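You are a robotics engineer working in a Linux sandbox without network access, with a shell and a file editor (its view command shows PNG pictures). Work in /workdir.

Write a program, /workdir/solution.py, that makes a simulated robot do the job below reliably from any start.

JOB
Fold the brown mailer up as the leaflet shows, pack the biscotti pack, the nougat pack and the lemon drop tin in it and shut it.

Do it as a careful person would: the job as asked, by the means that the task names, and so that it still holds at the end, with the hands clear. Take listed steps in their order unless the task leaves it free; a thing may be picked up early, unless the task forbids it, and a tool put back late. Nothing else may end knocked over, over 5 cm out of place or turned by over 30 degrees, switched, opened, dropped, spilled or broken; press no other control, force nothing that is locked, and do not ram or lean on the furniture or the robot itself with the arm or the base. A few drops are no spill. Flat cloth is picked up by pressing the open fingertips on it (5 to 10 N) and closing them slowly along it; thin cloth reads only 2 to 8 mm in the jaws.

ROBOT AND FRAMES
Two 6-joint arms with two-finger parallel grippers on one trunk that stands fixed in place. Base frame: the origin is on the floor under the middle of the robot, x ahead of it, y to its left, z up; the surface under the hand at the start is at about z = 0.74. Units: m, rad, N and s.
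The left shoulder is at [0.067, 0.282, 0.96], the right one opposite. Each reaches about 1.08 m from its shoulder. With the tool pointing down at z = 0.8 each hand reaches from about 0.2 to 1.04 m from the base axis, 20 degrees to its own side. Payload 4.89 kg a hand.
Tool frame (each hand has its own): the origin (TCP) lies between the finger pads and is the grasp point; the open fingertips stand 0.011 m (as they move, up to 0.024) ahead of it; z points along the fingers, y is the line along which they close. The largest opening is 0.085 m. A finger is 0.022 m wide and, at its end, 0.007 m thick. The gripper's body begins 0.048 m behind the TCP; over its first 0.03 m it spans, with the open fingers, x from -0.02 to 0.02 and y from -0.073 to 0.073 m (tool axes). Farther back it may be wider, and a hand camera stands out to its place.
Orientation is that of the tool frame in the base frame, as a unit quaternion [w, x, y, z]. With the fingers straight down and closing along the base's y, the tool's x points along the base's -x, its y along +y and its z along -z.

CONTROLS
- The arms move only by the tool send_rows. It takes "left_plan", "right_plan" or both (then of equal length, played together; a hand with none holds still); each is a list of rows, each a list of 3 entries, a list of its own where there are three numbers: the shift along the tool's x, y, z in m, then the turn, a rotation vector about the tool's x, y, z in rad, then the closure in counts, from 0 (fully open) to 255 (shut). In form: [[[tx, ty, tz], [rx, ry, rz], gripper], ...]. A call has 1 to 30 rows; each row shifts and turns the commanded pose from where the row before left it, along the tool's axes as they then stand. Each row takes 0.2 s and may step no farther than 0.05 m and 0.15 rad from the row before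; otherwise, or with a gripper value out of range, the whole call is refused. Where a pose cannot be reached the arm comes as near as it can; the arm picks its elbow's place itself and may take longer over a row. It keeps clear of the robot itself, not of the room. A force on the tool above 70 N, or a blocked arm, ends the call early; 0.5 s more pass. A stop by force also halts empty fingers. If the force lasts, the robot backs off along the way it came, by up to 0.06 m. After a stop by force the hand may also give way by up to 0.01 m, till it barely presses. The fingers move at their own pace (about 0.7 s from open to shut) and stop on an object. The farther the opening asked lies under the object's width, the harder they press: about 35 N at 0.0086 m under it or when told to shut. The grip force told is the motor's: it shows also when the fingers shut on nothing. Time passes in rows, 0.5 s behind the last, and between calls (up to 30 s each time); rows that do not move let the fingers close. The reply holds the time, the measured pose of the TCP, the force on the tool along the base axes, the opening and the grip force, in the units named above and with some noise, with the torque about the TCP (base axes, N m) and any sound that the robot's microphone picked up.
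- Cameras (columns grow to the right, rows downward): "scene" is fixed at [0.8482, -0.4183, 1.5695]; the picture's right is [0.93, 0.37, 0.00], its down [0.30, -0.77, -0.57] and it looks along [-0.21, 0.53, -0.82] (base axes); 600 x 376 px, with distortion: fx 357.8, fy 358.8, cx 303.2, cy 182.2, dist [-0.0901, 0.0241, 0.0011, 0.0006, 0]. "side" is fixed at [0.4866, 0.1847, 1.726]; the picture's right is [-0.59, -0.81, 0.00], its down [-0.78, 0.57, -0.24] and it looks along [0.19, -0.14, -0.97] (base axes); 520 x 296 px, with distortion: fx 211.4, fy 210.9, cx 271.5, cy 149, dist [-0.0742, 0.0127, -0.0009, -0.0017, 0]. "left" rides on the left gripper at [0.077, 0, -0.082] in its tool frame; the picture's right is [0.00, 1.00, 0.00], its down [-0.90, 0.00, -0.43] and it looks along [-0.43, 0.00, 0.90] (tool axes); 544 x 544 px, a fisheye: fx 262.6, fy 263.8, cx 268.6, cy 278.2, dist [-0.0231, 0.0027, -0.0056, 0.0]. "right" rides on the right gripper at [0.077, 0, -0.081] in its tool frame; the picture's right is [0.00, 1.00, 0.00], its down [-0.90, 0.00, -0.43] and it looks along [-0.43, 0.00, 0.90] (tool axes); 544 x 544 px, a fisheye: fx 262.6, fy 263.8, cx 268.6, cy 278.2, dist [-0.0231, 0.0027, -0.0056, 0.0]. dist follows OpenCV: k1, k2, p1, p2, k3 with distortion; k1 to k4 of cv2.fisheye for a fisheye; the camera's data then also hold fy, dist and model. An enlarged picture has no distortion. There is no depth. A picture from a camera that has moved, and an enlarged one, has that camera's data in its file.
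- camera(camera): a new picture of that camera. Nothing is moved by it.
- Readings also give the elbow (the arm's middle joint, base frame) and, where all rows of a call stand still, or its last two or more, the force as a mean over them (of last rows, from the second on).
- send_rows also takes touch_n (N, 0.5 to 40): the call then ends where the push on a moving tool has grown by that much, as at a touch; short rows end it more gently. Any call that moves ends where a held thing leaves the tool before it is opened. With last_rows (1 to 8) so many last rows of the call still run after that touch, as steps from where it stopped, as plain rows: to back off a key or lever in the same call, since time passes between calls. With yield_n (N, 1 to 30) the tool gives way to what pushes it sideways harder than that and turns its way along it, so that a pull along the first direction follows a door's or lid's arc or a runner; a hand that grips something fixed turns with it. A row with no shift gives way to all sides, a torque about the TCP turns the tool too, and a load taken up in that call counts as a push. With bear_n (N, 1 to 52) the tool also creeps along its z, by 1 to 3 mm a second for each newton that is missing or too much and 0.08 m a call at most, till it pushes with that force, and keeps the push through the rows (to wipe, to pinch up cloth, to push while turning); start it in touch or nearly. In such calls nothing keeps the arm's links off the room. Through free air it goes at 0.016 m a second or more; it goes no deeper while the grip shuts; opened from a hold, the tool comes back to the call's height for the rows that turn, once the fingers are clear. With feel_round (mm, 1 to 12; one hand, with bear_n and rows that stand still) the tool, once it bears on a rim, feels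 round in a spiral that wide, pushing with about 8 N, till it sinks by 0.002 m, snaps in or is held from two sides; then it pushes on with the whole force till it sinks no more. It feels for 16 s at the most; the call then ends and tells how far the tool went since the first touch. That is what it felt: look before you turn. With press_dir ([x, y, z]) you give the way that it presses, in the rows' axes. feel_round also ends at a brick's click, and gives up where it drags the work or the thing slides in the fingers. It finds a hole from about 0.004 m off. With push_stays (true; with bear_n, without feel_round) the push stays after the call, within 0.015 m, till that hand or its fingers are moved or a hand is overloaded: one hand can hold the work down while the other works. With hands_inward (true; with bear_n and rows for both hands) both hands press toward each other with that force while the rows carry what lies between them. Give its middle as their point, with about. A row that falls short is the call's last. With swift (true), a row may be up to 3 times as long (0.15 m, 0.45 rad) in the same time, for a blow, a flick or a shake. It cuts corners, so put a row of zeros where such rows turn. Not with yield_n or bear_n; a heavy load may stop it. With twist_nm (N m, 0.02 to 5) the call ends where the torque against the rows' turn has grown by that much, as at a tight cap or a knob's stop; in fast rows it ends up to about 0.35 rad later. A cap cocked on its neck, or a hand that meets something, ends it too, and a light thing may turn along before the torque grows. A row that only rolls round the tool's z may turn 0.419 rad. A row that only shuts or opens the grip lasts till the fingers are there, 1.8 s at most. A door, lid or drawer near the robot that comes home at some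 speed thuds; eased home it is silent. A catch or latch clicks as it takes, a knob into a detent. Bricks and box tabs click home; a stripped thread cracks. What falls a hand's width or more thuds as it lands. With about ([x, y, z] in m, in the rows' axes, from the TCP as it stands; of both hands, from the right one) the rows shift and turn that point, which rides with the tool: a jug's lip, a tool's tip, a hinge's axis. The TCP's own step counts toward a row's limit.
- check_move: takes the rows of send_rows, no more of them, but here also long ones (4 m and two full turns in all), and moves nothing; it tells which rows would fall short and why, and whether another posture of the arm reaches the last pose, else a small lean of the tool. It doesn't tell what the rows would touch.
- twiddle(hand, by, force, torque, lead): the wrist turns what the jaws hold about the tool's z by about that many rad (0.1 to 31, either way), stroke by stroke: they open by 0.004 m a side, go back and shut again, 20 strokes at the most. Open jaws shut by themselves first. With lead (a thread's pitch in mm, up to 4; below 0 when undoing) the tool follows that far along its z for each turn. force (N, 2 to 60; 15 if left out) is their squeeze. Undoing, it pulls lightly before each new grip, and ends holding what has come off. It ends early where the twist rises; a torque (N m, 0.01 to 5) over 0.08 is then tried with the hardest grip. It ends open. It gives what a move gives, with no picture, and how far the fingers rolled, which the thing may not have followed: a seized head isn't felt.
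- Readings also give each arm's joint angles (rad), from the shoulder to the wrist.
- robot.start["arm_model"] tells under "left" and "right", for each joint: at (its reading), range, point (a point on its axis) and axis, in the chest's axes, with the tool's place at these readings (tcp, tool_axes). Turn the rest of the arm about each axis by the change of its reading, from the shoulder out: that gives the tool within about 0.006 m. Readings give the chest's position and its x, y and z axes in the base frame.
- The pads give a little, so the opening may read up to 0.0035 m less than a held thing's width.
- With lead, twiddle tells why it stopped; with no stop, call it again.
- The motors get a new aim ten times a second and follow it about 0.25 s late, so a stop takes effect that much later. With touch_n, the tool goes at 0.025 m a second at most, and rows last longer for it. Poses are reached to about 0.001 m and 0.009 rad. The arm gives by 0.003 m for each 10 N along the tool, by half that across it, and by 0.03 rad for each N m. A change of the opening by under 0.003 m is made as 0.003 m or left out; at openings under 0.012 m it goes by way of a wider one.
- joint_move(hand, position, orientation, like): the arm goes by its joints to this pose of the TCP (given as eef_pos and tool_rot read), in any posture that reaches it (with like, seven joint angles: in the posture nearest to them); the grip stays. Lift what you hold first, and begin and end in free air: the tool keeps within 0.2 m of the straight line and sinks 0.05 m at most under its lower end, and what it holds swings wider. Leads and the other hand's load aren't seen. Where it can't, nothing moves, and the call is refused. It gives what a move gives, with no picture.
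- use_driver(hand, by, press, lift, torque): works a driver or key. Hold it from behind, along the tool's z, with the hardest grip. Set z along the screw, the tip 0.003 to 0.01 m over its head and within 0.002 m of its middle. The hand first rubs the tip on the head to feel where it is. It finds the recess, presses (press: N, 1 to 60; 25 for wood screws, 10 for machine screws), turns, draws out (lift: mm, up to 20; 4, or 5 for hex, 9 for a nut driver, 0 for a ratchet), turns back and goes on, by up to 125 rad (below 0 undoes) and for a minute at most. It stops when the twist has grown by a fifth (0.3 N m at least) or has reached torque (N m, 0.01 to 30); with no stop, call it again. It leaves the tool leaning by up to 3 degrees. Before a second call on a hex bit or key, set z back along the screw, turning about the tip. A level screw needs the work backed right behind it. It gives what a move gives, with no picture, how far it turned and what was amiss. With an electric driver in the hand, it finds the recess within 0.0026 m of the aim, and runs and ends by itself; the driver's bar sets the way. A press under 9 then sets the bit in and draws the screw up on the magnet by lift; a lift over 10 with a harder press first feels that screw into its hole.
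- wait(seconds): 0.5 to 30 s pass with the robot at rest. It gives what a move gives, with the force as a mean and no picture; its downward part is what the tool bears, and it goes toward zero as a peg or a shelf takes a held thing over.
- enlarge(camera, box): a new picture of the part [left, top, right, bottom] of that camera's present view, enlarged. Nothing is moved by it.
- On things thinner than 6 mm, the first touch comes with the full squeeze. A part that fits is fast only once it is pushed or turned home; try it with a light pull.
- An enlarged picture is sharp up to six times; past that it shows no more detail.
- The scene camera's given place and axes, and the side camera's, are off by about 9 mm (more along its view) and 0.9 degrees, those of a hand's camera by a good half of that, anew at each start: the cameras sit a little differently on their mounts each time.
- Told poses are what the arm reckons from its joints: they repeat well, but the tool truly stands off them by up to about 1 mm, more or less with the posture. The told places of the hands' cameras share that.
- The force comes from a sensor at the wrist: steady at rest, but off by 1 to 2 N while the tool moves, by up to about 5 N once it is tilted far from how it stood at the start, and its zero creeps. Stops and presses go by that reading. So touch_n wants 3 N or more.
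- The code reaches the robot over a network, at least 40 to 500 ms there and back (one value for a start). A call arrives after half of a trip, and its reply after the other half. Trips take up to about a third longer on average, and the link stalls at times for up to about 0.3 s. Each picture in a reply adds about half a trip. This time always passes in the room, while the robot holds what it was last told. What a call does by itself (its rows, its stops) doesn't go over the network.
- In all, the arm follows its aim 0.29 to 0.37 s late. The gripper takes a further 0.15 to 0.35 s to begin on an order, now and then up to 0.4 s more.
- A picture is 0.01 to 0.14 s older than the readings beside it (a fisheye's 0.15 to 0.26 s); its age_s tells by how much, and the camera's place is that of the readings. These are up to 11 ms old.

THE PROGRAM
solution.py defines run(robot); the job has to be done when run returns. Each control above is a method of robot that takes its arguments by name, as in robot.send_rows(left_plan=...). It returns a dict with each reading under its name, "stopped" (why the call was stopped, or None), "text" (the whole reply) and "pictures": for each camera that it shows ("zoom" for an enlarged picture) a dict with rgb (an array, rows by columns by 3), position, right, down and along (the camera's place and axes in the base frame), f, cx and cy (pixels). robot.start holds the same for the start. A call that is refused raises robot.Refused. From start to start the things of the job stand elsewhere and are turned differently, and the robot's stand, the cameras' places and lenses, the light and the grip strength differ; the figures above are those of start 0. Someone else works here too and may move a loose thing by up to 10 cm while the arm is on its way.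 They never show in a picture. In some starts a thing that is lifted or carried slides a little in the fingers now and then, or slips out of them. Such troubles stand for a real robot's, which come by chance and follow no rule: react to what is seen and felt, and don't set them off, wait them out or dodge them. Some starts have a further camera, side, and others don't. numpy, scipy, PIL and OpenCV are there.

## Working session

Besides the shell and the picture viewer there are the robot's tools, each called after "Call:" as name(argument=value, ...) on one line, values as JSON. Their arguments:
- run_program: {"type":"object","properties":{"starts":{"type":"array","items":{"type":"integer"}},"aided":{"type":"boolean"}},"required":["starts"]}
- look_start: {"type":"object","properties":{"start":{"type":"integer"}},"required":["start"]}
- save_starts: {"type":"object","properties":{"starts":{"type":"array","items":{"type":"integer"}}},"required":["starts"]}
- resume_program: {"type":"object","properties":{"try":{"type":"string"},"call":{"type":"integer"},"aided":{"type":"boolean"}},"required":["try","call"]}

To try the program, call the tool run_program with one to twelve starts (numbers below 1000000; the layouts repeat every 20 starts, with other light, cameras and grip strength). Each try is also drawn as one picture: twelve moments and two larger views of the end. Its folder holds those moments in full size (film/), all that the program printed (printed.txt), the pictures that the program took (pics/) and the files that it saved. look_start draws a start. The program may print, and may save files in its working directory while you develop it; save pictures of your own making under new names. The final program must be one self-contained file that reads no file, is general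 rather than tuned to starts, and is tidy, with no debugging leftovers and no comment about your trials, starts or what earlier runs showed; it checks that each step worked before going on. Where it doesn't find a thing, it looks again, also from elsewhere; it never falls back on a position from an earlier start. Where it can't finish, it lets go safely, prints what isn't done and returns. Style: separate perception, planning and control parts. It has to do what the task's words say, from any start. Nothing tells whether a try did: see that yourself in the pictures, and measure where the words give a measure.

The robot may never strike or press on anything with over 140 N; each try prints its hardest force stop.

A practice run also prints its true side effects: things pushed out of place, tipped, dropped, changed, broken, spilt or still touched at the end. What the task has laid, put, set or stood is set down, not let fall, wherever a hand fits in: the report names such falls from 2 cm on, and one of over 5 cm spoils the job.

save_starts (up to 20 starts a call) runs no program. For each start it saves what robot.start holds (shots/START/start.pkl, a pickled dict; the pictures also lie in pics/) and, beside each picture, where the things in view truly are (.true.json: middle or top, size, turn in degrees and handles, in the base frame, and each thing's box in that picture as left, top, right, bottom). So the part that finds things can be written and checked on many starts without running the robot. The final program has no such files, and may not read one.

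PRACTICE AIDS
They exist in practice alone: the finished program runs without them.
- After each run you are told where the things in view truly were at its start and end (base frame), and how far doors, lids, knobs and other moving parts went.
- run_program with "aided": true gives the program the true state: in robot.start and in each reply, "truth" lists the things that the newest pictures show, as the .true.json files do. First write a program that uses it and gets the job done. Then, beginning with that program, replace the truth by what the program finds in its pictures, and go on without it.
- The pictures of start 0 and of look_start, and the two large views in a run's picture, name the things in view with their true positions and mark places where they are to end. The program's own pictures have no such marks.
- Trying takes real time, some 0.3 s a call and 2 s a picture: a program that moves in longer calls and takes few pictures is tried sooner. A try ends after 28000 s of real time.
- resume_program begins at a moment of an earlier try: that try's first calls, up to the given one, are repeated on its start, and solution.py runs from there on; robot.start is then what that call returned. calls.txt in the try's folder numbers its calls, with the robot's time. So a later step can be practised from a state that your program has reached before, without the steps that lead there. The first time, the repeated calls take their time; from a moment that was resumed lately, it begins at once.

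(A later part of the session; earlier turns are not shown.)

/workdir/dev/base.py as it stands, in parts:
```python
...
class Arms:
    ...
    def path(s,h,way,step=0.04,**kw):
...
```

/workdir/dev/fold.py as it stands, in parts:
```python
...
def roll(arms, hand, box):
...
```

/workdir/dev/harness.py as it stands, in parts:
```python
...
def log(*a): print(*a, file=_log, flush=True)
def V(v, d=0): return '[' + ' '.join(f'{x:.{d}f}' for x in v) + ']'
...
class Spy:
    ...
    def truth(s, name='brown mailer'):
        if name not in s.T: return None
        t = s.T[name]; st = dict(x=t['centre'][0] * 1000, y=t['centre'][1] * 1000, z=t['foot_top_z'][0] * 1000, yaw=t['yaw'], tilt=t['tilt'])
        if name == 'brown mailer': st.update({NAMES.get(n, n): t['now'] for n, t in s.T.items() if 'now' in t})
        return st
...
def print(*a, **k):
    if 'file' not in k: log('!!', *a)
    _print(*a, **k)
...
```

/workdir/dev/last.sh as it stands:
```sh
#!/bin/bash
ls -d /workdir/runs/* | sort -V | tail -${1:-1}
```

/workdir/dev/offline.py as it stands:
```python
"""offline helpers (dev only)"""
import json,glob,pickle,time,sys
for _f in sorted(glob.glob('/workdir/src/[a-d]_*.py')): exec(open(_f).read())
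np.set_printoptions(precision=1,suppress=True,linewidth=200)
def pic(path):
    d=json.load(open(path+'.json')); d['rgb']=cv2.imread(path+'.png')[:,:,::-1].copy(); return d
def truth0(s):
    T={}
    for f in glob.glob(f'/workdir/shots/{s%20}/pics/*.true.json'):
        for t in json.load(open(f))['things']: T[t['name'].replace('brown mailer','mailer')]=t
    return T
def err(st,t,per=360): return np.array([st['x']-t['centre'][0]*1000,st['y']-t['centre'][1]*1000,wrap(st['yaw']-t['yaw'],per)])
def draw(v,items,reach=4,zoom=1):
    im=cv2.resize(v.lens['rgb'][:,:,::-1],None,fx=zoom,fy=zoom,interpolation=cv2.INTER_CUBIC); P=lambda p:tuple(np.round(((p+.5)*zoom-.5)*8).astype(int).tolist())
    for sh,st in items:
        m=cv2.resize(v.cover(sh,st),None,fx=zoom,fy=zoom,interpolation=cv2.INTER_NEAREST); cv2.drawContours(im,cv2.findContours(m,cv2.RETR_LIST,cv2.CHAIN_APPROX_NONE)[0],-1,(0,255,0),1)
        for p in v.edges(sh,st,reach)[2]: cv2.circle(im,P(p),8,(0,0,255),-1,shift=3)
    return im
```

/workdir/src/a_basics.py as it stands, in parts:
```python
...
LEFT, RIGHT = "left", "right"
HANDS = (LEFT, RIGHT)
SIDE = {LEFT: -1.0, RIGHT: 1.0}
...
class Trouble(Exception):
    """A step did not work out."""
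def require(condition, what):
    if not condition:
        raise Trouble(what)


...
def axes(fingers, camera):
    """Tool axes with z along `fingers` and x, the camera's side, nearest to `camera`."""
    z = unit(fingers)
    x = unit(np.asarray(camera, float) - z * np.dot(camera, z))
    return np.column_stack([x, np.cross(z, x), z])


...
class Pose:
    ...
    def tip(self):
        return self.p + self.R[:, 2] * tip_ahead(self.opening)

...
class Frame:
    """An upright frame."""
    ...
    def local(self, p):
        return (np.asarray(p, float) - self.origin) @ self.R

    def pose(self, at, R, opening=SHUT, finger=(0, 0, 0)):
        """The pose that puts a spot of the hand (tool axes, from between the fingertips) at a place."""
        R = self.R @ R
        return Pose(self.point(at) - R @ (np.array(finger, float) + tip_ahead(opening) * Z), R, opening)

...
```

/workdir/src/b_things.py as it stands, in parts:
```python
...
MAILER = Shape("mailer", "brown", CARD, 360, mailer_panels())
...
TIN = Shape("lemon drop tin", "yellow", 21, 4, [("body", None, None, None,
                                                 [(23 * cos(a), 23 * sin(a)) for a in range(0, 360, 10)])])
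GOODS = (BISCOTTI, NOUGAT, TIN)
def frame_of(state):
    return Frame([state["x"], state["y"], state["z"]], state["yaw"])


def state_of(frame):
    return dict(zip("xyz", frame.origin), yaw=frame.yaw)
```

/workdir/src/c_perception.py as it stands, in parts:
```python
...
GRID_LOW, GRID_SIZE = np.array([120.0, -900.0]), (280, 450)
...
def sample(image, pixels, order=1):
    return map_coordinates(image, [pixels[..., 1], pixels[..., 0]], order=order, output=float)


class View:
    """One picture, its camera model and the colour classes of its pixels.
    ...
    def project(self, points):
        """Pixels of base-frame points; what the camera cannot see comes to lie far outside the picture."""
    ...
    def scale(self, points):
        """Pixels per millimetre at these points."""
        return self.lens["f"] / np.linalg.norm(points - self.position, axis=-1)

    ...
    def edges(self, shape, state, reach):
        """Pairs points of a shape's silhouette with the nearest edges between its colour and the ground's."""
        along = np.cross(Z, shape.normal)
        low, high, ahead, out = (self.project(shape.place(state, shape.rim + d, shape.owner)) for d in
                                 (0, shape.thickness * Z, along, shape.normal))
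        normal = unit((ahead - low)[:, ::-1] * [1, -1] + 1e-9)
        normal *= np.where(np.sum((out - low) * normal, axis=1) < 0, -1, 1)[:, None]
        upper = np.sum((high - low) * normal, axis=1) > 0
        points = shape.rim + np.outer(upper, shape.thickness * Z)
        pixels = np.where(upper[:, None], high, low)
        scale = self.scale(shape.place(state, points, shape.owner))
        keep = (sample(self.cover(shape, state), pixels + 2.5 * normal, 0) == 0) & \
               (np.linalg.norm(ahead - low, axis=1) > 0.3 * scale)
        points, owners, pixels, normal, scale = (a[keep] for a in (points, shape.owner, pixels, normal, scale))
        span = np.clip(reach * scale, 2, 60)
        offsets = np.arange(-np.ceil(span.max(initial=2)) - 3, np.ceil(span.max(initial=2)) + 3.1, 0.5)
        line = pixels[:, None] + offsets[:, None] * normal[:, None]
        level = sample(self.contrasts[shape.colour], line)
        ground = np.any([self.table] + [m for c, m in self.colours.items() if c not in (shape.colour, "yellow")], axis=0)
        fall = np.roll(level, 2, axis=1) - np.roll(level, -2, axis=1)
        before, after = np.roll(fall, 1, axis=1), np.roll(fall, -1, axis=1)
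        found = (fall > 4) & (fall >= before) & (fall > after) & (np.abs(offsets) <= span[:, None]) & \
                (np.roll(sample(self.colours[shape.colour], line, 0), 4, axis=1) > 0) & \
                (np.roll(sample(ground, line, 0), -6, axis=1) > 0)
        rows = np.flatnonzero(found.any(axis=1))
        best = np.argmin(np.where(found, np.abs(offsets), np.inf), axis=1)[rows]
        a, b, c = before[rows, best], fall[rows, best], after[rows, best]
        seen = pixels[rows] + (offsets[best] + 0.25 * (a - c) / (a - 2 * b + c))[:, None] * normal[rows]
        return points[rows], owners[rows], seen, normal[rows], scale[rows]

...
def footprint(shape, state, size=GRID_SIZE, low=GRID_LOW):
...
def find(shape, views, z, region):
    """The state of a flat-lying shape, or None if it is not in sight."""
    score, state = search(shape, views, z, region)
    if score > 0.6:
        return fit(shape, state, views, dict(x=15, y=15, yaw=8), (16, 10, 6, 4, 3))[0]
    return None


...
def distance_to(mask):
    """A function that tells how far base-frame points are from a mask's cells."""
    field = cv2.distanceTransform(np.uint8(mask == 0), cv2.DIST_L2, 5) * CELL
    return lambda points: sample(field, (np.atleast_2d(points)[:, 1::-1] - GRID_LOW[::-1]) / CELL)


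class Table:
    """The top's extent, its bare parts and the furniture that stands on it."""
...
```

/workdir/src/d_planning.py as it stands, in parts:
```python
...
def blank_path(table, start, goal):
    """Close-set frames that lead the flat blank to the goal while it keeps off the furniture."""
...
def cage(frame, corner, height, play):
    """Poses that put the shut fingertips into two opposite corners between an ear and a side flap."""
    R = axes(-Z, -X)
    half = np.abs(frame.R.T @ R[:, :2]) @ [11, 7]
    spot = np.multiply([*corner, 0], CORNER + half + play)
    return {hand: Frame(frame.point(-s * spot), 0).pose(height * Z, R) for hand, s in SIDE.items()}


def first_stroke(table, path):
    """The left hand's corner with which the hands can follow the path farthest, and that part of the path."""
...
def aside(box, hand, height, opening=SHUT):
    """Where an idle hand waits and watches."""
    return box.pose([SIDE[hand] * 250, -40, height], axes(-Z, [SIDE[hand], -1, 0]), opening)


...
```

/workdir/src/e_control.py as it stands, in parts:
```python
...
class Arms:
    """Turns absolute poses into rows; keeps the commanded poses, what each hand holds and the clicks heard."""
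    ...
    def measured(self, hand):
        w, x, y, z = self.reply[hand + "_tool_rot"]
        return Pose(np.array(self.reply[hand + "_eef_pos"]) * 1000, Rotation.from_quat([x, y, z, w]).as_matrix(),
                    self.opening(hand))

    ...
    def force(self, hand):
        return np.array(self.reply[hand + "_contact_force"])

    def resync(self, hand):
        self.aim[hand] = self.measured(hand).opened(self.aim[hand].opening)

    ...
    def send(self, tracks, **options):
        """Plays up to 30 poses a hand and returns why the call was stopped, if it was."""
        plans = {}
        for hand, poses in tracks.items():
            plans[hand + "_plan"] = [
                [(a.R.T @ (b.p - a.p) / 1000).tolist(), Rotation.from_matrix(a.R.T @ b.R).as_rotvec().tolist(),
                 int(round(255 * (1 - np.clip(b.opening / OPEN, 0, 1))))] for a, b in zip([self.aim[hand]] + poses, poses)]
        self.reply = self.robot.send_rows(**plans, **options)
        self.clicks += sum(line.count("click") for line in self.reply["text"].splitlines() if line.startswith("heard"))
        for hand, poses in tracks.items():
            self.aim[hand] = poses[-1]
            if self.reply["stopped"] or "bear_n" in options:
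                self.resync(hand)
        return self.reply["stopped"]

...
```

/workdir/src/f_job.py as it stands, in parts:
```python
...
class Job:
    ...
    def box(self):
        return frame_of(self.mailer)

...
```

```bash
    if not t or st is None: return str(st and V([st['x'], st['y'], st['yaw']], 1))
    return 'err' + V([*(turn(Z, t['yaw']).T @ [st['x'] - t['x'], st['y'] - t['y'], 0])[:2], wrap(st['yaw'] - t['yaw'], per)], 1) + ''.join(f" {short(n)}={st.get(n, 0):.0f}/{t.get(n, np.nan):.0f}" for n in names)
def keep(kind, shape, state, views, extra):
    LOOKS.append(dict(kind=kind, call=S.n, shape=shape.name, state=state and dict(state), truth=S.truth(shape.name if shape is not MAILER else 'brown mailer'), extra=extra,
                      views=[(cv2.imencode('.png', v.lens['rgb'])[1], {k: x for k, x in v.lens.items() if k != 'rgb'}, v.mount.copy()) for v in views]))
    pickle.dump(LOOKS.pop(), open(f'look_{S.n:04d}_{kind}_{shape.name[:3]}.pkl', 'wb'))
def follow(shape, state, views, angles):
    if KEEP: keep('follow', shape, state, views, angles)
    t0 = time.process_time(); st = _follow(shape, state, views, angles); t1 = time.process_time(); own, bare = sum(v.shares(shape, st) for v in views)
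    log(f"{S.n:3d}   LOOK {shape.name[:3]}", errs(st, S.truth(shape.name if shape is not MAILER else 'brown mailer'), angles, shape.period), *([] if S.T else [f'{short(n)}={st[n]:.0f}' for n in angles]), f'bare{bare / max(own, 1):.2f} {t1 - t0:.1f}s')
    return st
def find(shape, views, z, region):
    if KEEP: keep('find', shape, None, views, (z, np.packbits(region)))
    t0 = time.process_time(); st = _find(shape, views, z, region)
    log(f"{S.n:3d}   FIND {shape.name[:3]}", errs(st, S.truth(shape.name if shape is not MAILER else 'brown mailer'), (), shape.period), f'{time.process_time() - t0:.1f}s'); return st
def calibrate(self, blank, views, cameras, *a):
    if KEEP: keep('calib' + cameras[0], MAILER, blank, views, cameras)
    st = _calibrate(self, blank, views, cameras, *a); log(f'{S.n:3d}   CALIB', errs(st, S.truth()), *[c + V(self.mounts[c], 1) for c in cameras]); return st
Eyes.calibrate = calibrate
def dump(job):
    d = {k: v for k, v in vars(job).items() if k not in ('arms', 'eyes', 'table', 'goods', 'packed', 'workplace')}
    d.update(goods={s.name: st for s, st in job.goods.items()}, packed=[s.name for s in job.packed], workplace=job.workplace and state_of(job.workplace),
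             table=job.table and [np.packbits(m).tobytes() for m in (job.table.bare, job.table.top, job.table.fixed)], mounts={c: m.tolist() for c, m in job.eyes.mounts.items()},
             aim={h: (p.p.tolist(), p.R.tolist(), p.opening) for h, p in job.arms.aim.items()}, holds=job.arms.holds, n=S.n)
    return base64.b64encode(zlib.compress(pickle.dumps(d))).decode()
def restore(job, d):
    for c, m in d.pop('mounts').items():
        if c in job.eyes.mounts: job.eyes.mounts[c][:] = m
    job.arms.aim = {h: Pose(*p) for h, p in d.pop('aim').items()}; job.arms.holds = d.pop('holds'); d.pop('n')
    job.goods = {SHAPES[n]: st for n, st in d.pop('goods').items()}; job.packed = [SHAPES[n] for n in d.pop('packed')]; job.workplace = frame_of(d.pop('workplace'))
    t = job.table = Table.__new__(Table); t.bare, t.top, t.fixed = (np.unpackbits(np.frombuffer(m, np.uint8)).reshape(GRID_SIZE) > 0 for m in d.pop('table'))
    t.to_fixed, t.to_edge = distance_to(t.fixed), distance_to(~t.top); vars(job).update(d)
_print = print
def print(*a, **k):
    if 'file' not in k: log('!!', *a)
    _print(*a, **k)
def run(robot):
    global S, CAMERAS
    d = STATE and pickle.loads(zlib.decompress(base64.b64decode(STATE))); CAMERAS = list(d['mounts']) if d else []
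    S = Spy(robot, d['n'] if d else 0); job = S.job = Job(S)
    if d: restore(job, d)
    try:
        for k, (what, step) in enumerate(job.plan()):
            if not FIRST <= k <= LAST: continue
            open(f'ck_{k}.txt', 'w').write(f'{S.n} ' + dump(job)); log(f'== {k} {what} (call {S.n}, {S.time:.0f} s)')
            if k in HOOKS: HOOKS[k](job)
            if not job.attempt(what, step, TRIES): log('== FAILED', k); return
        open(f'ck_{LAST + 1}.txt', 'w').write(f'{S.n} ' + dump(job)); log(f'== END (call {S.n}, {S.time:.0f} s)')
    except Exception:
        log('== CRASH', traceback.format_exc()[-1500:])
E
cat > dev/build.py <<'E'
"""build.py final | [first=K run=NNN] [last=K] [tries=N] [noside=1] [keep=0] [hook=file]"""
import sys,glob
src=''.join(open(f).read() for f in sorted(glob.glob('/workdir/src/*.py')))
if sys.argv[1:]!=['final']:
    a=dict(x.split('=') for x in sys.argv[1:]); state=None; first=int(a.get('first',0))
    if first:
        run=glob.glob(f"/workdir/runs/{a['run']}*")[0]; n,state=open(f'{run}/ck_{first}.txt').read().split(); print('resume',run.split('/')[-1],'call',n)
    src+=open('/workdir/dev/harness.py').read()+f"FIRST, LAST, TRIES, NO_SIDE, KEEP, HOOKS = {first}, {a.get('last',99)}, {a.get('tries',1)}, {a.get('noside',0)}, {a.get('keep',1)}, {{}}\nSTATE = {state!r}\n"
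    if 'hook' in a: src+=open(a['hook']).read()
open('/workdir/solution.py','w').write(src); compile(src,'solution.py','exec'); print(src.count('\n'),'lines')
E
grep -h '"name"' -o shots/18/pics/000_scene.true.json | wc -l; python3 - <<'E'
import json,glob
n=set()
for f in glob.glob('/workdir/shots/*/pics/*.true.json'):
    for t in json.load(open(f))['things']: n.add(t['name'])
print(sorted(n))
E
python3 dev/build.py last=2; python3 -m pyflakes solution.py 2>/dev/null | head
```

```text
16
['biscotti pack', 'brown mailer', 'brown mailer back wall', 'brown mailer front wall', 'brown mailer inside', 'brown mailer left back ear', 'brown mailer left front ear', 'brown mailer left inner wall', 'brown mailer left lid wing', 'brown mailer left outer wall', 'brown mailer left wall top', 'brown mailer lid', 'brown mailer right back ear', 'brown mailer right front ear', 'brown mailer right inner wall', 'brown mailer right lid wing', 'brown mailer right outer wall', 'brown mailer right wall top', 'brown mailer tuck flap', 'leaflet', 'lemon drop tin', 'nougat pack']
1578 lines
```

```bash
cd /workdir && wc -l src/*.py dev/harness.py
```

```text
  132 src/a_basics.py
   95 src/b_things.py
  284 src/c_perception.py
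  289 src/d_planning.py
  158 src/e_control.py
  503 src/f_job.py
  115 dev/harness.py
 1576 total
```

Call:
run_program(starts=[5], aided=true)

```text
start 5: the program ran to its end; ended at 125 s after 62 calls; force stops 1, the hardest at 103 N; side effects: none; picture: runs/050_start5/film.png
truly, at the start (base frame, m): brown mailer middle [0.581, 0.019, 0.741], turned 59.0 degrees; biscotti pack middle [0.532, 0.404, 0.751], turned 130.0 degrees; brown mailer inside top [0.577, 0.021, 0.743], turned 59.0 degrees; nougat pack middle [0.502, 0.287, 0.749], turned -6.0 degrees; lemon drop tin middle [0.648, -0.183, 0.75], turned 89.0 degrees; brown mailer right lid wing middle [0.495, 0.196, 0.741], turned to 0.0 degrees (shut 90.0, open 0.0); brown mailer left front ear middle [0.59, -0.125, 0.741], turned to -0.0 degrees (shut 90.0, open 0.0); brown mailer right back ear middle [0.572, 0.162, 0.741], turned to 0.0 degrees (shut 90.0, open 0.0); brown mailer front wall middle [0.652, -0.024, 0.741], turned to 0.0 degrees (shut 90.0, open 0.0); brown mailer left outer wall middle [0.515, -0.091, 0.741], turned to -0.0 degrees (shut 90.0, open 0.0); brown mailer left wall top middle [0.499, -0.118, 0.741], turned to 0.0 degrees (shut 90.0, open 0.0); brown mailer right inner wall middle [0.679, 0.183, 0.741], turned to 0.0 degrees (shut 90.0, open 0.0); brown mailer right wall top middle [0.663, 0.156, 0.741], turned to 0.0 degrees (shut 90.0, open 0.0); brown mailer left inner wall middle [0.483, -0.146, 0.741], turned to 0.0 degrees (shut 90.0, open 0.0); brown mailer lid middle [0.44, 0.103, 0.741], turned to -0.0 degrees (shut 90.0, open 0.0); brown mailer tuck flap middle [0.373, 0.143, 0.741], turned to -0.0 degrees (shut 90.0, open 0.0)
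truly, at the end (base frame, m): brown mailer middle [0.575, 0.01, 0.742], turned 16.0 degrees; biscotti pack middle [0.532, 0.404, 0.751], turned 130.0 degrees; brown mailer inside top [0.574, 0.014, 0.743], turned 16.0 degrees; nougat pack middle [0.664, 0.357, 0.749], turned -90.0 degrees; lemon drop tin middle [0.721, -0.257, 0.75], turned 43.0 degrees; brown mailer front wall middle [0.598, -0.07, 0.742], turned to 0.0 degrees (shut 90.0, open 0.0); brown mailer left front ear middle [0.484, -0.101, 0.742], turned to 0.0 degrees (shut 90.0, open 0.0); brown mailer back wall middle [0.552, 0.09, 0.742], turned to -0.0 degrees (shut 90.0, open 0.0); brown mailer left outer wall middle [0.453, -0.025, 0.742], turned to 0.0 degrees (shut 90.0, open 0.0); brown mailer right outer wall middle [0.698, 0.045, 0.742], turned to -0.0 degrees (shut 90.0, open 0.0); brown mailer right front ear middle [0.712, -0.036, 0.742], turned to 0.0 degrees (shut 90.0, open 0.0); brown mailer left wall top middle [0.422, -0.034, 0.742], turned to -0.0 degrees (shut 90.0, open 0.0); brown mailer left back ear middle [0.439, 0.056, 0.742], turned to 0.0 degrees (shut 90.0, open 0.0); brown mailer right back ear middle [0.667, 0.121, 0.742], turned to 0.0 degrees (shut 90.0, open 0.0); brown mailer lid middle [0.53, 0.168, 0.742], turned to 0.0 degrees (shut 90.0, open 0.0); brown mailer right wall top middle [0.729, 0.054, 0.741], turned to -0.0 degrees (shut 90.0, open 0.0)
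truly, parts that move: brown mailer right lid wing turns from 90 (shut) to 0 (open) degrees: 0 at the start, 0 to 0 on the way, 0 at the end; brown mailer left front ear turns from 90 (shut) to 0 (open) degrees: -0 at the start, -0 to -0 on the way, 0 at the end; brown mailer right back ear turns from 90 (shut) to 0 (open) degrees: 0 at the start, 0 to 0 on the way, 0 at the end; brown mailer front wall turns from 90 (shut) to 0 (open) degrees: 0 at the start, 0 to 0 on the way, 0 at the end; brown mailer left outer wall turns from 90 (shut) to 0 (open) degrees: -0 at the start, -0 to -0 on the way, 0 at the end; brown mailer left wall top turns from 90 (shut) to 0 (open) degrees: 0 at the start, 0 to 0 on the way, -0 at the end; brown mailer right inner wall turns from 90 (shut) to 0 (open) degrees: 0 at the start, 0 to 0 on the way, 0 at the end; brown mailer right wall top turns from 90 (shut) to 0 (open) degrees: 0 at the start, 0 to 0 on the way, -0 at the end
While trying to bring the blank to the workplace: a hand ran into something.
```

```bash
cd /workdir && cat runs/050_start5/log.txt | cut -c1-220
```

```text
== 0 find the mailer and the goods (call 0, 0 s)
  0   FIND mai err[-0.4 -0.4 0.1] 0.6s
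  1 arrive<travel R[555 -196 26]w0 box[581 19]59 bis[532 404 0]-50 nou[502 287 0]-6 lem[648 -183 0]89
  2 feel<survey R[555.1 -196.2 0.2]w0
  3 feel<survey R[555.2 -196.2 0.2]w0
  4 arrive<travel L[543 230 301]w85 R[542 -189 300]w85
  7 arrive<travel L[543 231 300]w85 R[542 -190 300]w85
  9   FIND mai err[0.2 1.1 -0.1] 0.7s
  9   CALIB err[-0.2 -0.1 0.3] left[-0.3 5.1 -0.9 0.2 0.5 -1.1] right[-0.1 -0.1 4.3 0.1 0.3 -0.2]
 11   CALIB err[-0.2 -0.1 0.3] scene[-2.2 12.2 -18.0 0.3 -0.2 -1.1] side[1.3 4.1 -3.2 -0.5 0.5 -0.6]
 11   FIND bis err[-2.4 1.4 0.2] 0.4s
 11   FIND nou err[0.5 -0.4 0.1] 0.4s
 11   FIND lem err[0.6 -1.2 -1.0] 0.1s
== 1 clear the workplace (call 11, 21 s)
 12 arrive<travel R[-254 -98 275]w0 box[0 0]0
 13 arrive<travel L[190 204 81]w62
 14   FIND nou err[0.9 0.1 -0.0] 0.3s
 15 pick<clear_workplace L[190 205 42]w62
 16 pick<clear_workplace L[190 204 11]w62
 17   FIND nou err[0.9 0.5 -0.1] 0.3s
 18 grip<clasp L[190 204 6]w34 g0
 19 grip<clasp L[190 204 6]w29 g13
 20 pick<clear_workplace L[190 205 38]w29 nou[190 205 32]-65
 21 arrive<travel L[333 101 38]w29 nou[334 102 33]31
 22 arrive<set_down L[332 101 14]w29 nou[333 101 8]31
 23 set_down<clear_workplace L[332 101 5]w29 nou[333 101 -0]31
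 24 grip<set_down L[332 101 6]w36
 25 set_down<clear_workplace L[332 101 76]w36
 26   FIND nou err[0.9 0.6 -0.0] 0.4s
 27 arrive<travel L[175 157 275]w0
 28 arrive<travel R[-138 -162 86]w78
 29   FIND lem err[6.2 -3.2 -0.9] 0.0s
 30 arrive<travel R[-133 -161 87]w78
 31   FIND lem err[5.4 -3.2 -1.0] 0.0s
 32 pick<clear_workplace R[-131 -160 47]w78
 33 pick<clear_workplace R[-131 -160 17]w78
 34   FIND lem err[7.4 -5.6 -1.1] 0.0s
 35 grip<clasp R[-131 -160 10]w50 g0
 36 grip<clasp R[-131 -160 10]w46 g19 lem[-139 -158 -0]29
 37 pick<clear_workplace R[-132 -160 41]w46 lem[-139 -158 32]29
 38 arrive<travel R[-160 -267 41]w46 lem[-165 -261 31]-16
 39 arrive<set_down R[-161 -267 17]w46 lem[-166 -260 7]-16
 40 set_down<clear_workplace R[-161 -267 9]w46 lem[-166 -261 -0]-16
 41 grip<set_down R[-161 -267 11]w52
 42 set_down<clear_workplace R[-161 -266 81]w52
 43   FIND lem err[4.5 -2.5 0.7] 0.0s
== 2 bring the blank to the workplace (call 43, 88 s)
 44 arrive<travel L[164 72 45]w0 R[-164 -72 44]w0
 48   LOOK mai err[0.4 -0.0 0.3] bare0.00 0.2s
 49 arrive<bring_blank L[164 73 7]w0 R[-165 -73 7]w0
 50 feel<bring_blank L[164.1 73.3 -1.2]w0
 51 feel<bring_blank L[164.2 73.1 -1.2]w0
 52 feel<bring_blank L[164.1 73.2 -1.2]w0
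 53 feel<bring_blank R[-164.7 -72.8 -0.0]w0
 54 feel<bring_blank R[-164.6 -72.8 -0.0]w0
 55 bring_blank L[111 -106 59]w0 R[-183 79 59]w0 box[-11 1]-43
 56 arrive<travel L[2 26 167]w0 LF[32 6 -2] R[-9 -55 162]w0 RF[-32 -5 1] box[3 28]11 NOTE left hand out of reach, approached as far as the arm can: row 8 (row 8: the arm would meet the other arm; short by 0.021 m and 0.0
 57 arrive<travel L[3 26 167]w0 LF[38 7 -3] R[-5 -55 162]w0 RF[-39 -8 1] NOTE left hand out of reach, approached as far as the arm can: row 1 (row 1: the arm would meet the other arm; short by 0.036 m and 0.07 rad) NOTE 
 58 arrive<travel L[-7 26 169]w0 R[-4 -54 162]w0 STOP  the force on the tool passed its limit at 103 N (the readings are fro
!! While trying to bring the blank to the workplace: a hand ran into something.
 59 grip<withdraw L[-5 27 169]w20
 60 withdraw<back_off L[-2 27 239]w20
 61 grip<withdraw R[-5 -54 163]w20
 62 withdraw<back_off R[-9 -56 232]w20 RF[-2 -1 -3]
== FAILED 2
```

View /workdir/runs/050_start5/film.png

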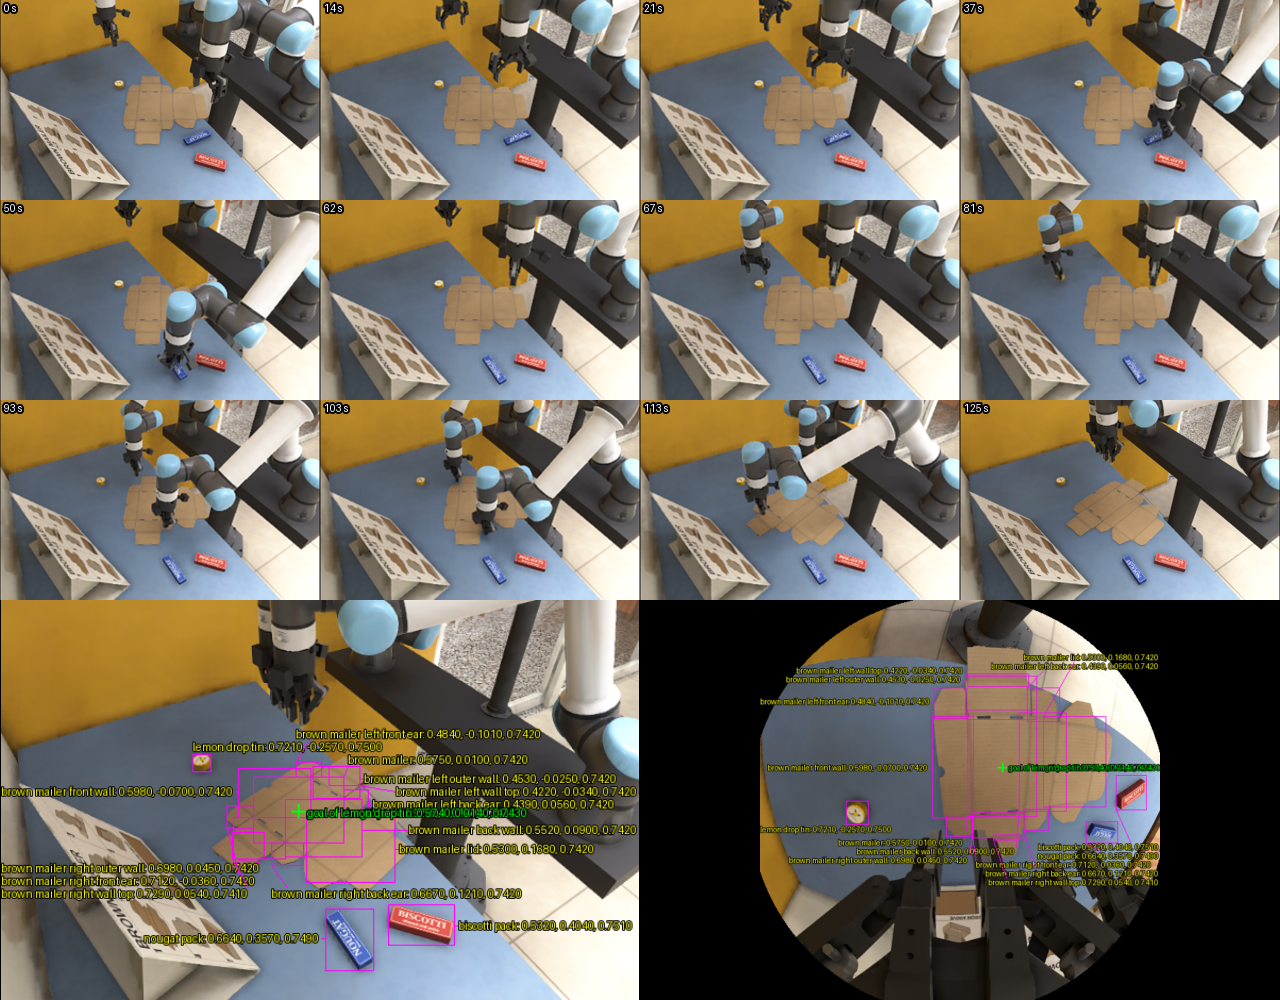

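```bash
cd /workdir && cat >> dev/offline.py <<'E'
SH={s.name:s for s in (MAILER,)+GOODS}
def load(f):
    d=pickle.load(open(f,'rb')); d['views']=[View({**lens,'rgb':cv2.imdecode(png,1)},m) for png,lens,m in d['views']]; d['shape']=SH[d['shape']]; return d
def crop(v,im,p,r,size=300,zoom=1):
    c=(v.project(np.array(p,float))+.5)*zoom-.5; h=r*v.scale(np.array(p,float))*zoom; k=size/2/h
    return cv2.warpAffine(im,np.array([[k,0,size/2-k*c[0]],[0,k,size/2-k*c[1]]]),(size,size))
def grid(ims,cols):
    ims=ims+[ims[0]*0]*(-len(ims)%cols); cv2.imwrite('/workdir/tmp/a.png',np.vstack([np.hstack(ims[i:i+cols]) for i in range(0,len(ims),cols)]))
E
ls runs/050_start5/ runs/050_start5/film; python3 - <<'E'
exec(open('/workdir/dev/offline.py').read())
ims=[]
for f in sorted(glob.glob('runs/050*/look_00[234]*lem.pkl')):
    d=load(f); v=d['views'][0]; t=d['truth']; st=find(TIN,d['views'],d['extra'][0],np.unpackbits(d['extra'][1]).reshape(GRID_SIZE)>0)
    p=[t['x'],t['y'],750]
    ims+=[crop(v,v.lens['rgb'][:,:,::-1].copy(),p,45),crop(v,draw(v,[(TIN,st)],4,3),p,45,zoom=3),crop(v,np.uint8(np.dstack([v.table*200,v.colours['yellow']*255,v.colours['brown']*255])),p,45),crop(v,draw(v,[(TIN,t)],4,3),p,45,zoom=3)]
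grid(ims[4:],4)
E
```

```text
runs/050_start5/:
calls.txt
ck_0.txt
ck_1.txt
ck_2.txt
film
film.png
log.txt
look_0000_find_mai.pkl
look_0009_calibleft_mai.pkl
look_0009_find_mai.pkl
look_0011_calibscene_mai.pkl
look_0011_find_bis.pkl
look_0011_find_lem.pkl
look_0011_find_nou.pkl
look_0014_find_nou.pkl
look_0017_find_nou.pkl
look_0026_find_nou.pkl
look_0029_find_lem.pkl
look_0031_find_lem.pkl
look_0034_find_lem.pkl
look_0043_find_lem.pkl
look_0048_follow_mai.pkl
pics
printed.txt
solution.py

runs/050_start5/film:
00_0s.png
01_14s.png
02_21s.png
03_37s.png
04_50s.png
05_62s.png
06_67s.png
07_81s.png
08_93s.png
09_103s.png
10_113s.png
11_125s.png
```

View /workdir/tmp/a.png

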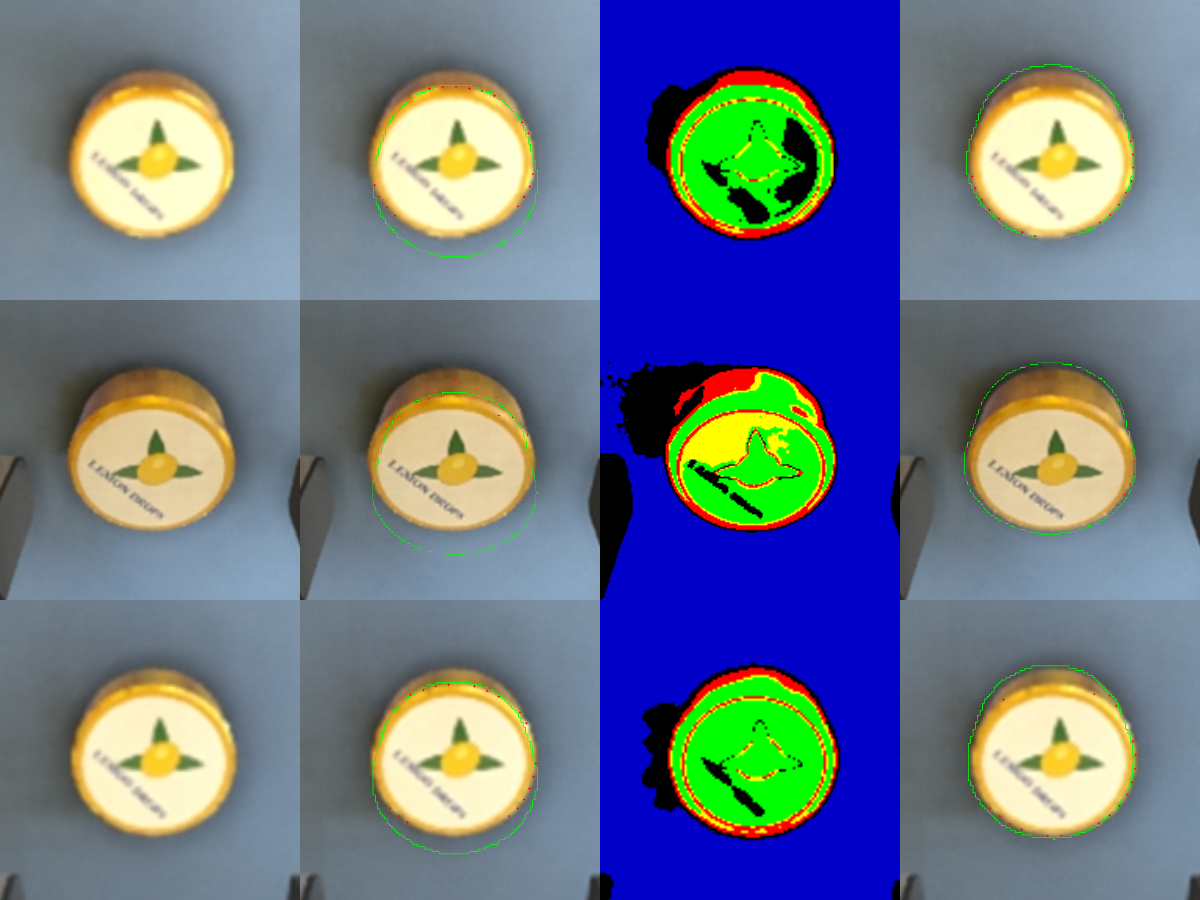

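```bash
cd /workdir && python3 - <<'E'
p='/workdir/src/c_perception.py'; s=open(p).read()
s=s.replace('''        ground = np.any([self.table] + [m for c, m in self.colours.items() if c not in (shape.colour, "yellow")], axis=0)
''','''        body = self.colours[shape.colour] | (self.colours["brown"] & (shape is TIN))
        ground = np.any([self.table, *(self.colours[c] for c in ("brown", "red", "blue"))], axis=0) & ~body
''')
s=s.replace("(np.roll(sample(self.colours[shape.colour], line, 0), 4, axis=1) > 0)","(np.roll(sample(body, line, 0), 4, axis=1) > 0)")
open(p,'w').write(s)
exec(open('/workdir/dev/offline.py').read())
for f in sorted(glob.glob('runs/050*/look_00*lem.pkl')):
    d=load(f); t=d['truth']; st=find(TIN,d['views'],d['extra'][0],np.unpackbits(d['extra'][1]).reshape(GRID_SIZE)>0); print(st['x']-t['x'],st['y']-t['y'])
import base64,zlib
d=pickle.loads(zlib.decompress(base64.b64decode(open('runs/050_start5/ck_2.txt').read().split()[1])))
t=Table.__new__(Table); t.bare,t.top,t.fixed=(np.unpackbits(np.frombuffer(m,np.uint8)).reshape(GRID_SIZE)>0 for m in d['table']); t.to_fixed,t.to_edge=distance_to(t.fixed),distance_to(~t.top)
W=frame_of(d['workplace']); path=blank_path(t,frame_of(d['mailer']),W); c,k=first_stroke(t,path); print(W.origin,c,len(k),len(path))
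for f in k[::3]+k[-1:]: print(f.origin,round(f.yaw),[(p.p[:2],t.to_edge(p.p)) for p in cage(f,c,0,1.5).values()])
im=np.zeros((*GRID_SIZE,3),np.uint8); im[t.top]=(90,60,40); im[t.fixed]=(200,200,200)
for f,col in ((path[0],(0,255,0)),(k[-1],(0,0,255)),(W,(0,255,255))): cv2.drawContours(im,cv2.findContours(footprint(MAILER,state_of(f)),cv2.RETR_EXTERNAL,1)[0],-1,col,1)
a=cv2.imread('runs/050_start5/film/10_113s.png'); print(a.shape)
im=cv2.resize(im[::-1,::-1],(int(450*a.shape[0]/280),a.shape[0])); cv2.imwrite('tmp/a.png',np.hstack([a,im]))
E
```

```text
1.1052611115667332 0.6651148032482865
0.10599872624300133 0.12129813164418124
0.15914893503213534 0.33869535109212734
-0.5235528033183527 -0.9955851284624373
0.11811657516591367 0.6671246373593362
[575.    0.  740.2] (1, 1) 23 62
[581.   18.8 740.2] 59 [(array([604.9, 188.3]), array([196.9])), (array([ 557. , -150.7]), array([149.]))]
[581.5  12.  740.2] 52 [(array([627.4, 177.5]), array([219.4])), (array([ 535.7, -153.5]), array([127.7]))]
[581.5   5.7 740.2] 45 [(array([648.7, 164.1]), array([240.7])), (array([ 514.4, -152.8]), array([106.4]))]
[581.   -0.2 740.2] 37 [(array([668.3, 148.2]), array([260.3])), (array([ 493.6, -148.5]), array([85.6]))]
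[580.   -5.4 740.2] 30 [(array([685.9, 130. ]), array([277.9])), (array([ 474.1, -140.8]), array([66.1]))]
[578.7 -10.  740.2] 23 [(array([701.2, 109.8]), array([293.2])), (array([ 456.1, -129.9]), array([48.1]))]
[577.  -13.9 740.2] 15 [(array([713.8,  88.2]), array([305.8])), (array([ 440.3, -116.1]), array([32.3]))]
[575.2 -17.2 740.2] 8 [(array([723.5,  65.4]), array([315.5])), (array([427. , -99.7]), array([19.]))]
[574.6 -18.1 740.2] 5 [(array([726. ,  57.6]), array([318.])), (array([423.1, -93.7]), array([15.1]))]
(400, 640, 3)
```

View /workdir/tmp/a.png

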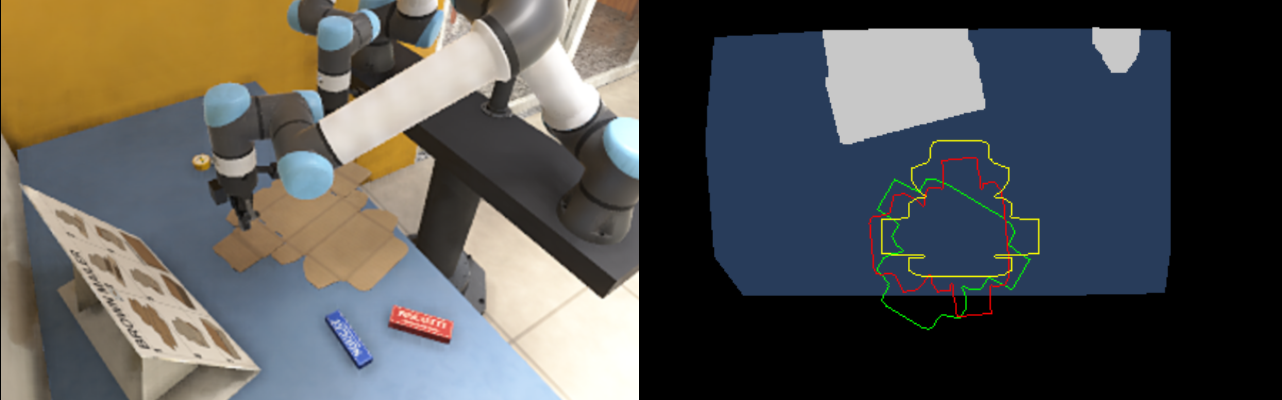

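```bash
cd /workdir && python3 - <<'E'
p='/workdir/src/d_planning.py'; s=open(p).read()
s=s.replace('''    return box.pose([SIDE[hand] * 250, -40, height], axes(-Z, [SIDE[hand], -1, 0]), opening)
''','''    return Frame(box.origin, -90).pose([SIDE[hand] * 250, -40, height], axes(-Z, [SIDE[hand], -1, 0]), opening)
''')
open(p,'w').write(s)
p='/workdir/src/e_control.py'; s=open(p).read()
s=s.replace('''        for hand, poses in tracks.items():
            self.aim[hand] = poses[-1]
            if self.reply["stopped"] or "bear_n" in options:
                self.resync(hand)
''','''        short = "out of reach" in self.reply["text"]
        for hand, poses in tracks.items():
            self.aim[hand] = poses[-1]
            if self.reply["stopped"] or short or "bear_n" in options:
                self.resync(hand)
        require(not short, "a pose is out of reach")
''')
open(p,'w').write(s)
E
grep -n "def aside" -A3 src/d_planning.py; cat > tmp/hook.py <<'E'
_move = Arms.move
def move(self, ways, step=40.0, **o):
    if len(ways) == 2 and all(isinstance(w, list) and len(w) > 15 for w in ways.values()) and self.aim[LEFT].tip()[2] < 745:
        for k in range(0, len(ways[LEFT]), 3):
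            _move(self, {h: w[k:k + 3] for h, w in ways.items()}, step, **o); t = S.truth(); F = frame_of(t)
            log('     ', *[V(F.local(self.measured(h).tip()), 1) + V(F.R.T @ self.force(h), 1) for h in HANDS], t['z'], t['tilt'])
        raise Trouble('probe over')
    return _move(self, ways, step, **o)
Arms.move = move
E
python3 dev/build.py first=2 run=050 last=2 hook=tmp/hook.py
```

```text
184:def aside(box, hand, height, opening=SHUT):
185-    """Where an idle hand waits and watches."""
186-    return Frame(box.origin, -90).pose([SIDE[hand] * 250, -40, height], axes(-Z, [SIDE[hand], -1, 0]), opening)
187-
resume 050_start5 call 43
1590 lines
```

Call:
resume_program(try="050_start5", call=43, aided=true)

```text
start 5: the program ran to its end; ended at 130 s after 27 calls; force stops 0; side effects: none; picture: runs/051_start5/film.png
truly, at the start (base frame, m): brown mailer middle [0.581, 0.019, 0.741], turned 59.0 degrees; biscotti pack middle [0.532, 0.404, 0.751], turned 130.0 degrees; brown mailer inside top [0.577, 0.021, 0.743], turned 59.0 degrees; nougat pack middle [0.502, 0.287, 0.749], turned -6.0 degrees; lemon drop tin middle [0.648, -0.183, 0.75], turned 89.0 degrees; brown mailer right lid wing middle [0.495, 0.196, 0.741], turned to 0.0 degrees (shut 90.0, open 0.0); brown mailer left front ear middle [0.59, -0.125, 0.741], turned to -0.0 degrees (shut 90.0, open 0.0); brown mailer right back ear middle [0.572, 0.162, 0.741], turned to 0.0 degrees (shut 90.0, open 0.0); brown mailer front wall middle [0.652, -0.024, 0.741], turned to 0.0 degrees (shut 90.0, open 0.0); brown mailer left outer wall middle [0.515, -0.091, 0.741], turned to -0.0 degrees (shut 90.0, open 0.0); brown mailer left wall top middle [0.499, -0.118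, 0.741], turned to 0.0 degrees (shut 90.0, open 0.0); brown mailer right inner wall middle [0.679, 0.183, 0.741], turned to 0.0 degrees (shut 90.0, open 0.0); brown mailer right wall top middle [0.663, 0.156, 0.741], turned to 0.0 degrees (shut 90.0, open 0.0); brown mailer left inner wall middle [0.483, -0.146, 0.741], turned to 0.0 degrees (shut 90.0, open 0.0); brown mailer lid middle [0.44, 0.103, 0.741], turned to -0.0 degrees (shut 90.0, open 0.0); brown mailer tuck flap middle [0.373, 0.143, 0.741], turned to -0.0 degrees (shut 90.0, open 0.0)
truly, at the end (base frame, m): brown mailer middle [0.577, -0.001, 0.742], turned 12.0 degrees; biscotti pack middle [0.532, 0.404, 0.751], turned 130.0 degrees; brown mailer inside top [0.576, 0.003, 0.743], turned 12.0 degrees; nougat pack middle [0.664, 0.357, 0.749], turned -90.0 degrees; lemon drop tin middle [0.721, -0.257, 0.75], turned 43.0 degrees; brown mailer right wall top middle [0.733, 0.034, 0.741], turned to 0.0 degrees (shut 90.0, open 0.0); brown mailer right inner wall middle [0.764, 0.041, 0.742], turned to 0.0 degrees (shut 90.0, open 0.0); brown mailer right outer wall middle [0.701, 0.027, 0.742], turned to -0.0 degrees (shut 90.0, open 0.0); brown mailer left front ear middle [0.479, -0.106, 0.742], turned to 0.0 degrees (shut 90.0, open 0.0); brown mailer left wall top middle [0.421, -0.035, 0.742], turned to -0.0 degrees (shut 90.0, open 0.0); brown mailer left inner wall middle [0.39, -0.042, 0.741], turned to -0.0 degrees (shut 90.0, open 0.0); brown mailer right back ear middle [0.675, 0.105, 0.742], turned to 0.0 degrees (shut 90.0, open 0.0); brown mailer left outer wall middle [0.452, -0.028, 0.742], turned to 0.0 degrees (shut 90.0, open 0.0); brown mailer right front ear middle [0.71, -0.055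, 0.742], turned to 0.0 degrees (shut 90.0, open 0.0); brown mailer right lid wing middle [0.647, 0.184, 0.742], turned to 0.0 degrees (shut 90.0, open 0.0); brown mailer left back ear middle [0.444, 0.054, 0.742], turned to 0.0 degrees (shut 90.0, open 0.0)
truly, parts that move: brown mailer right lid wing turns from 90 (shut) to 0 (open) degrees: 0 at the start, 0 to 0 on the way, 0 at the end; brown mailer left front ear turns from 90 (shut) to 0 (open) degrees: -0 at the start, -0 to -0 on the way, 0 at the end; brown mailer right back ear turns from 90 (shut) to 0 (open) degrees: 0 at the start, 0 to 0 on the way, 0 at the end; brown mailer front wall turns from 90 (shut) to 0 (open) degrees: 0 at the start, 0 to 0 on the way, 0 at the end; brown mailer left outer wall turns from 90 (shut) to 0 (open) degrees: -0 at the start, -0 to -0 on the way, 0 at the end; brown mailer left wall top turns from 90 (shut) to 0 (open) degrees: 0 at the start, 0 to 0 on the way, -0 at the end; brown mailer right inner wall turns from 90 (shut) to 0 (open) degrees: 0 at the start, 0 to 0.1 on the way, 0 at the end; brown mailer right wall top turns from 90 (shut) to 0 (open) degrees: 0 at the start, -0.1 to 0 on the way, 0 at the end
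While trying to bring the blank to the workplace: probe over.
```

```bash
cd /workdir && cat $(dev/last.sh)/log.txt | cut -c1-200
```

```text
== 2 bring the blank to the workplace (call 47, 89 s)
 48 arrive<travel L[165 73 45]w0 R[-164 -71 44]w0 box[0 0]0 bis[306 239 -0]71 nou[333 101 -0]31 lem[-166 -261 -0]-16
 52   LOOK mai err[0.4 -0.0 0.3] bare0.00 0.2s
 53 arrive<bring_blank L[164 72 7]w0 R[-165 -73 7]w0
 54 feel<bring_blank L[164.3 72.3 -1.1]w0
 55 feel<bring_blank L[164.3 72.4 -1.1]w0
 56 feel<bring_blank R[-164.8 -73.1 -0.2]w0
 57 feel<bring_blank R[-164.8 -73.0 -0.2]w0
 58 bring_blank L[158 58 -1]w0 R[-162 -60 -0]w0 RF[2 -1 3] box[-2 -1]-1
      [159.0 62.6 -0.8][-0.3 -0.2 -1.3] [-158.9 -63.0 0.1][1.6 -1.5 3.1] 740.0 0
 59 bring_blank L[159 33 0]w0 R[-175 -44 -0]w0 box[-8 -5]-8
      [159.9 61.6 0.5][0.2 1.3 2.9] [-160.1 -62.2 0.0][1.9 -0.6 2.0] 740.0 0
 60 bring_blank L[158 8 2]w0 LF[-0 4 7] R[-185 -24 -0]w0 box[-11 -6]-15
      [159.0 58.1 1.8][-1.0 3.4 7.4] [-163.7 -63.2 0.1][1.4 -0.5 2.3] 740.0 0
 61 bring_blank L[153 -17 1]w0 LF[1 3 7] R[-190 -4 -0]w0 box[-14 -7]-21
      [159.4 50.6 1.7][-0.7 3.3 7.1] [-165.4 -61.5 -0.1][0.2 -0.8 2.0] 740.0 0
 62 bring_blank L[146 -41 1]w0 LF[1 3 8] R[-193 17 -0]w0 box[-16 -7]-27
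      [159.7 44.2 1.7][-0.5 3.3 7.6] [-168.0 -59.7 0.0][0.2 0.2 -0.4] 740.0 0
 63 bring_blank L[136 -64 2]w0 LF[1 4 9] R[-192 38 -0]w0 box[-17 -7]-34
      [159.1 38.5 1.8][-1.3 3.5 8.7] [-169.0 -61.5 0.2][0.1 -0.4 0.7] 740.0 0
 64 bring_blank L[122 -86 2]w0 LF[1 2 6] R[-186 58 -0]w0 box[-19 -6]-40
      [158.8 30.2 1.8][-0.4 2.0 5.6] [-169.5 -58.8 0.2][0.2 -0.8 1.9] 740.0 0
 65 bring_blank L[107 -105 1]w0 LF[2 2 6] R[-178 78 -0]w0 box[-20 -6]-47
      [158.8 26.6 1.6][-0.1 2.4 5.5] [-168.6 -58.8 0.2][-0.3 0.1 -0.8] 740.0 0
 66 bring_blank L[111 -106 59]w0 R[-184 79 59]w0 box[-20 -7]-47
      [161.5 28.9 59.0][-0.6 0.2 -1.2] [-174.4 -62.1 59.3][-0.3 0.8 -0.6] 740.0 0
!! While trying to bring the blank to the workplace: probe over.
 67 grip<withdraw L[111 -106 59]w20
 68 withdraw<back_off L[111 -105 128]w20
 69 grip<withdraw R[-183 79 60]w20
 70 withdraw<back_off R[-183 79 129]w20
== FAILED 2
```

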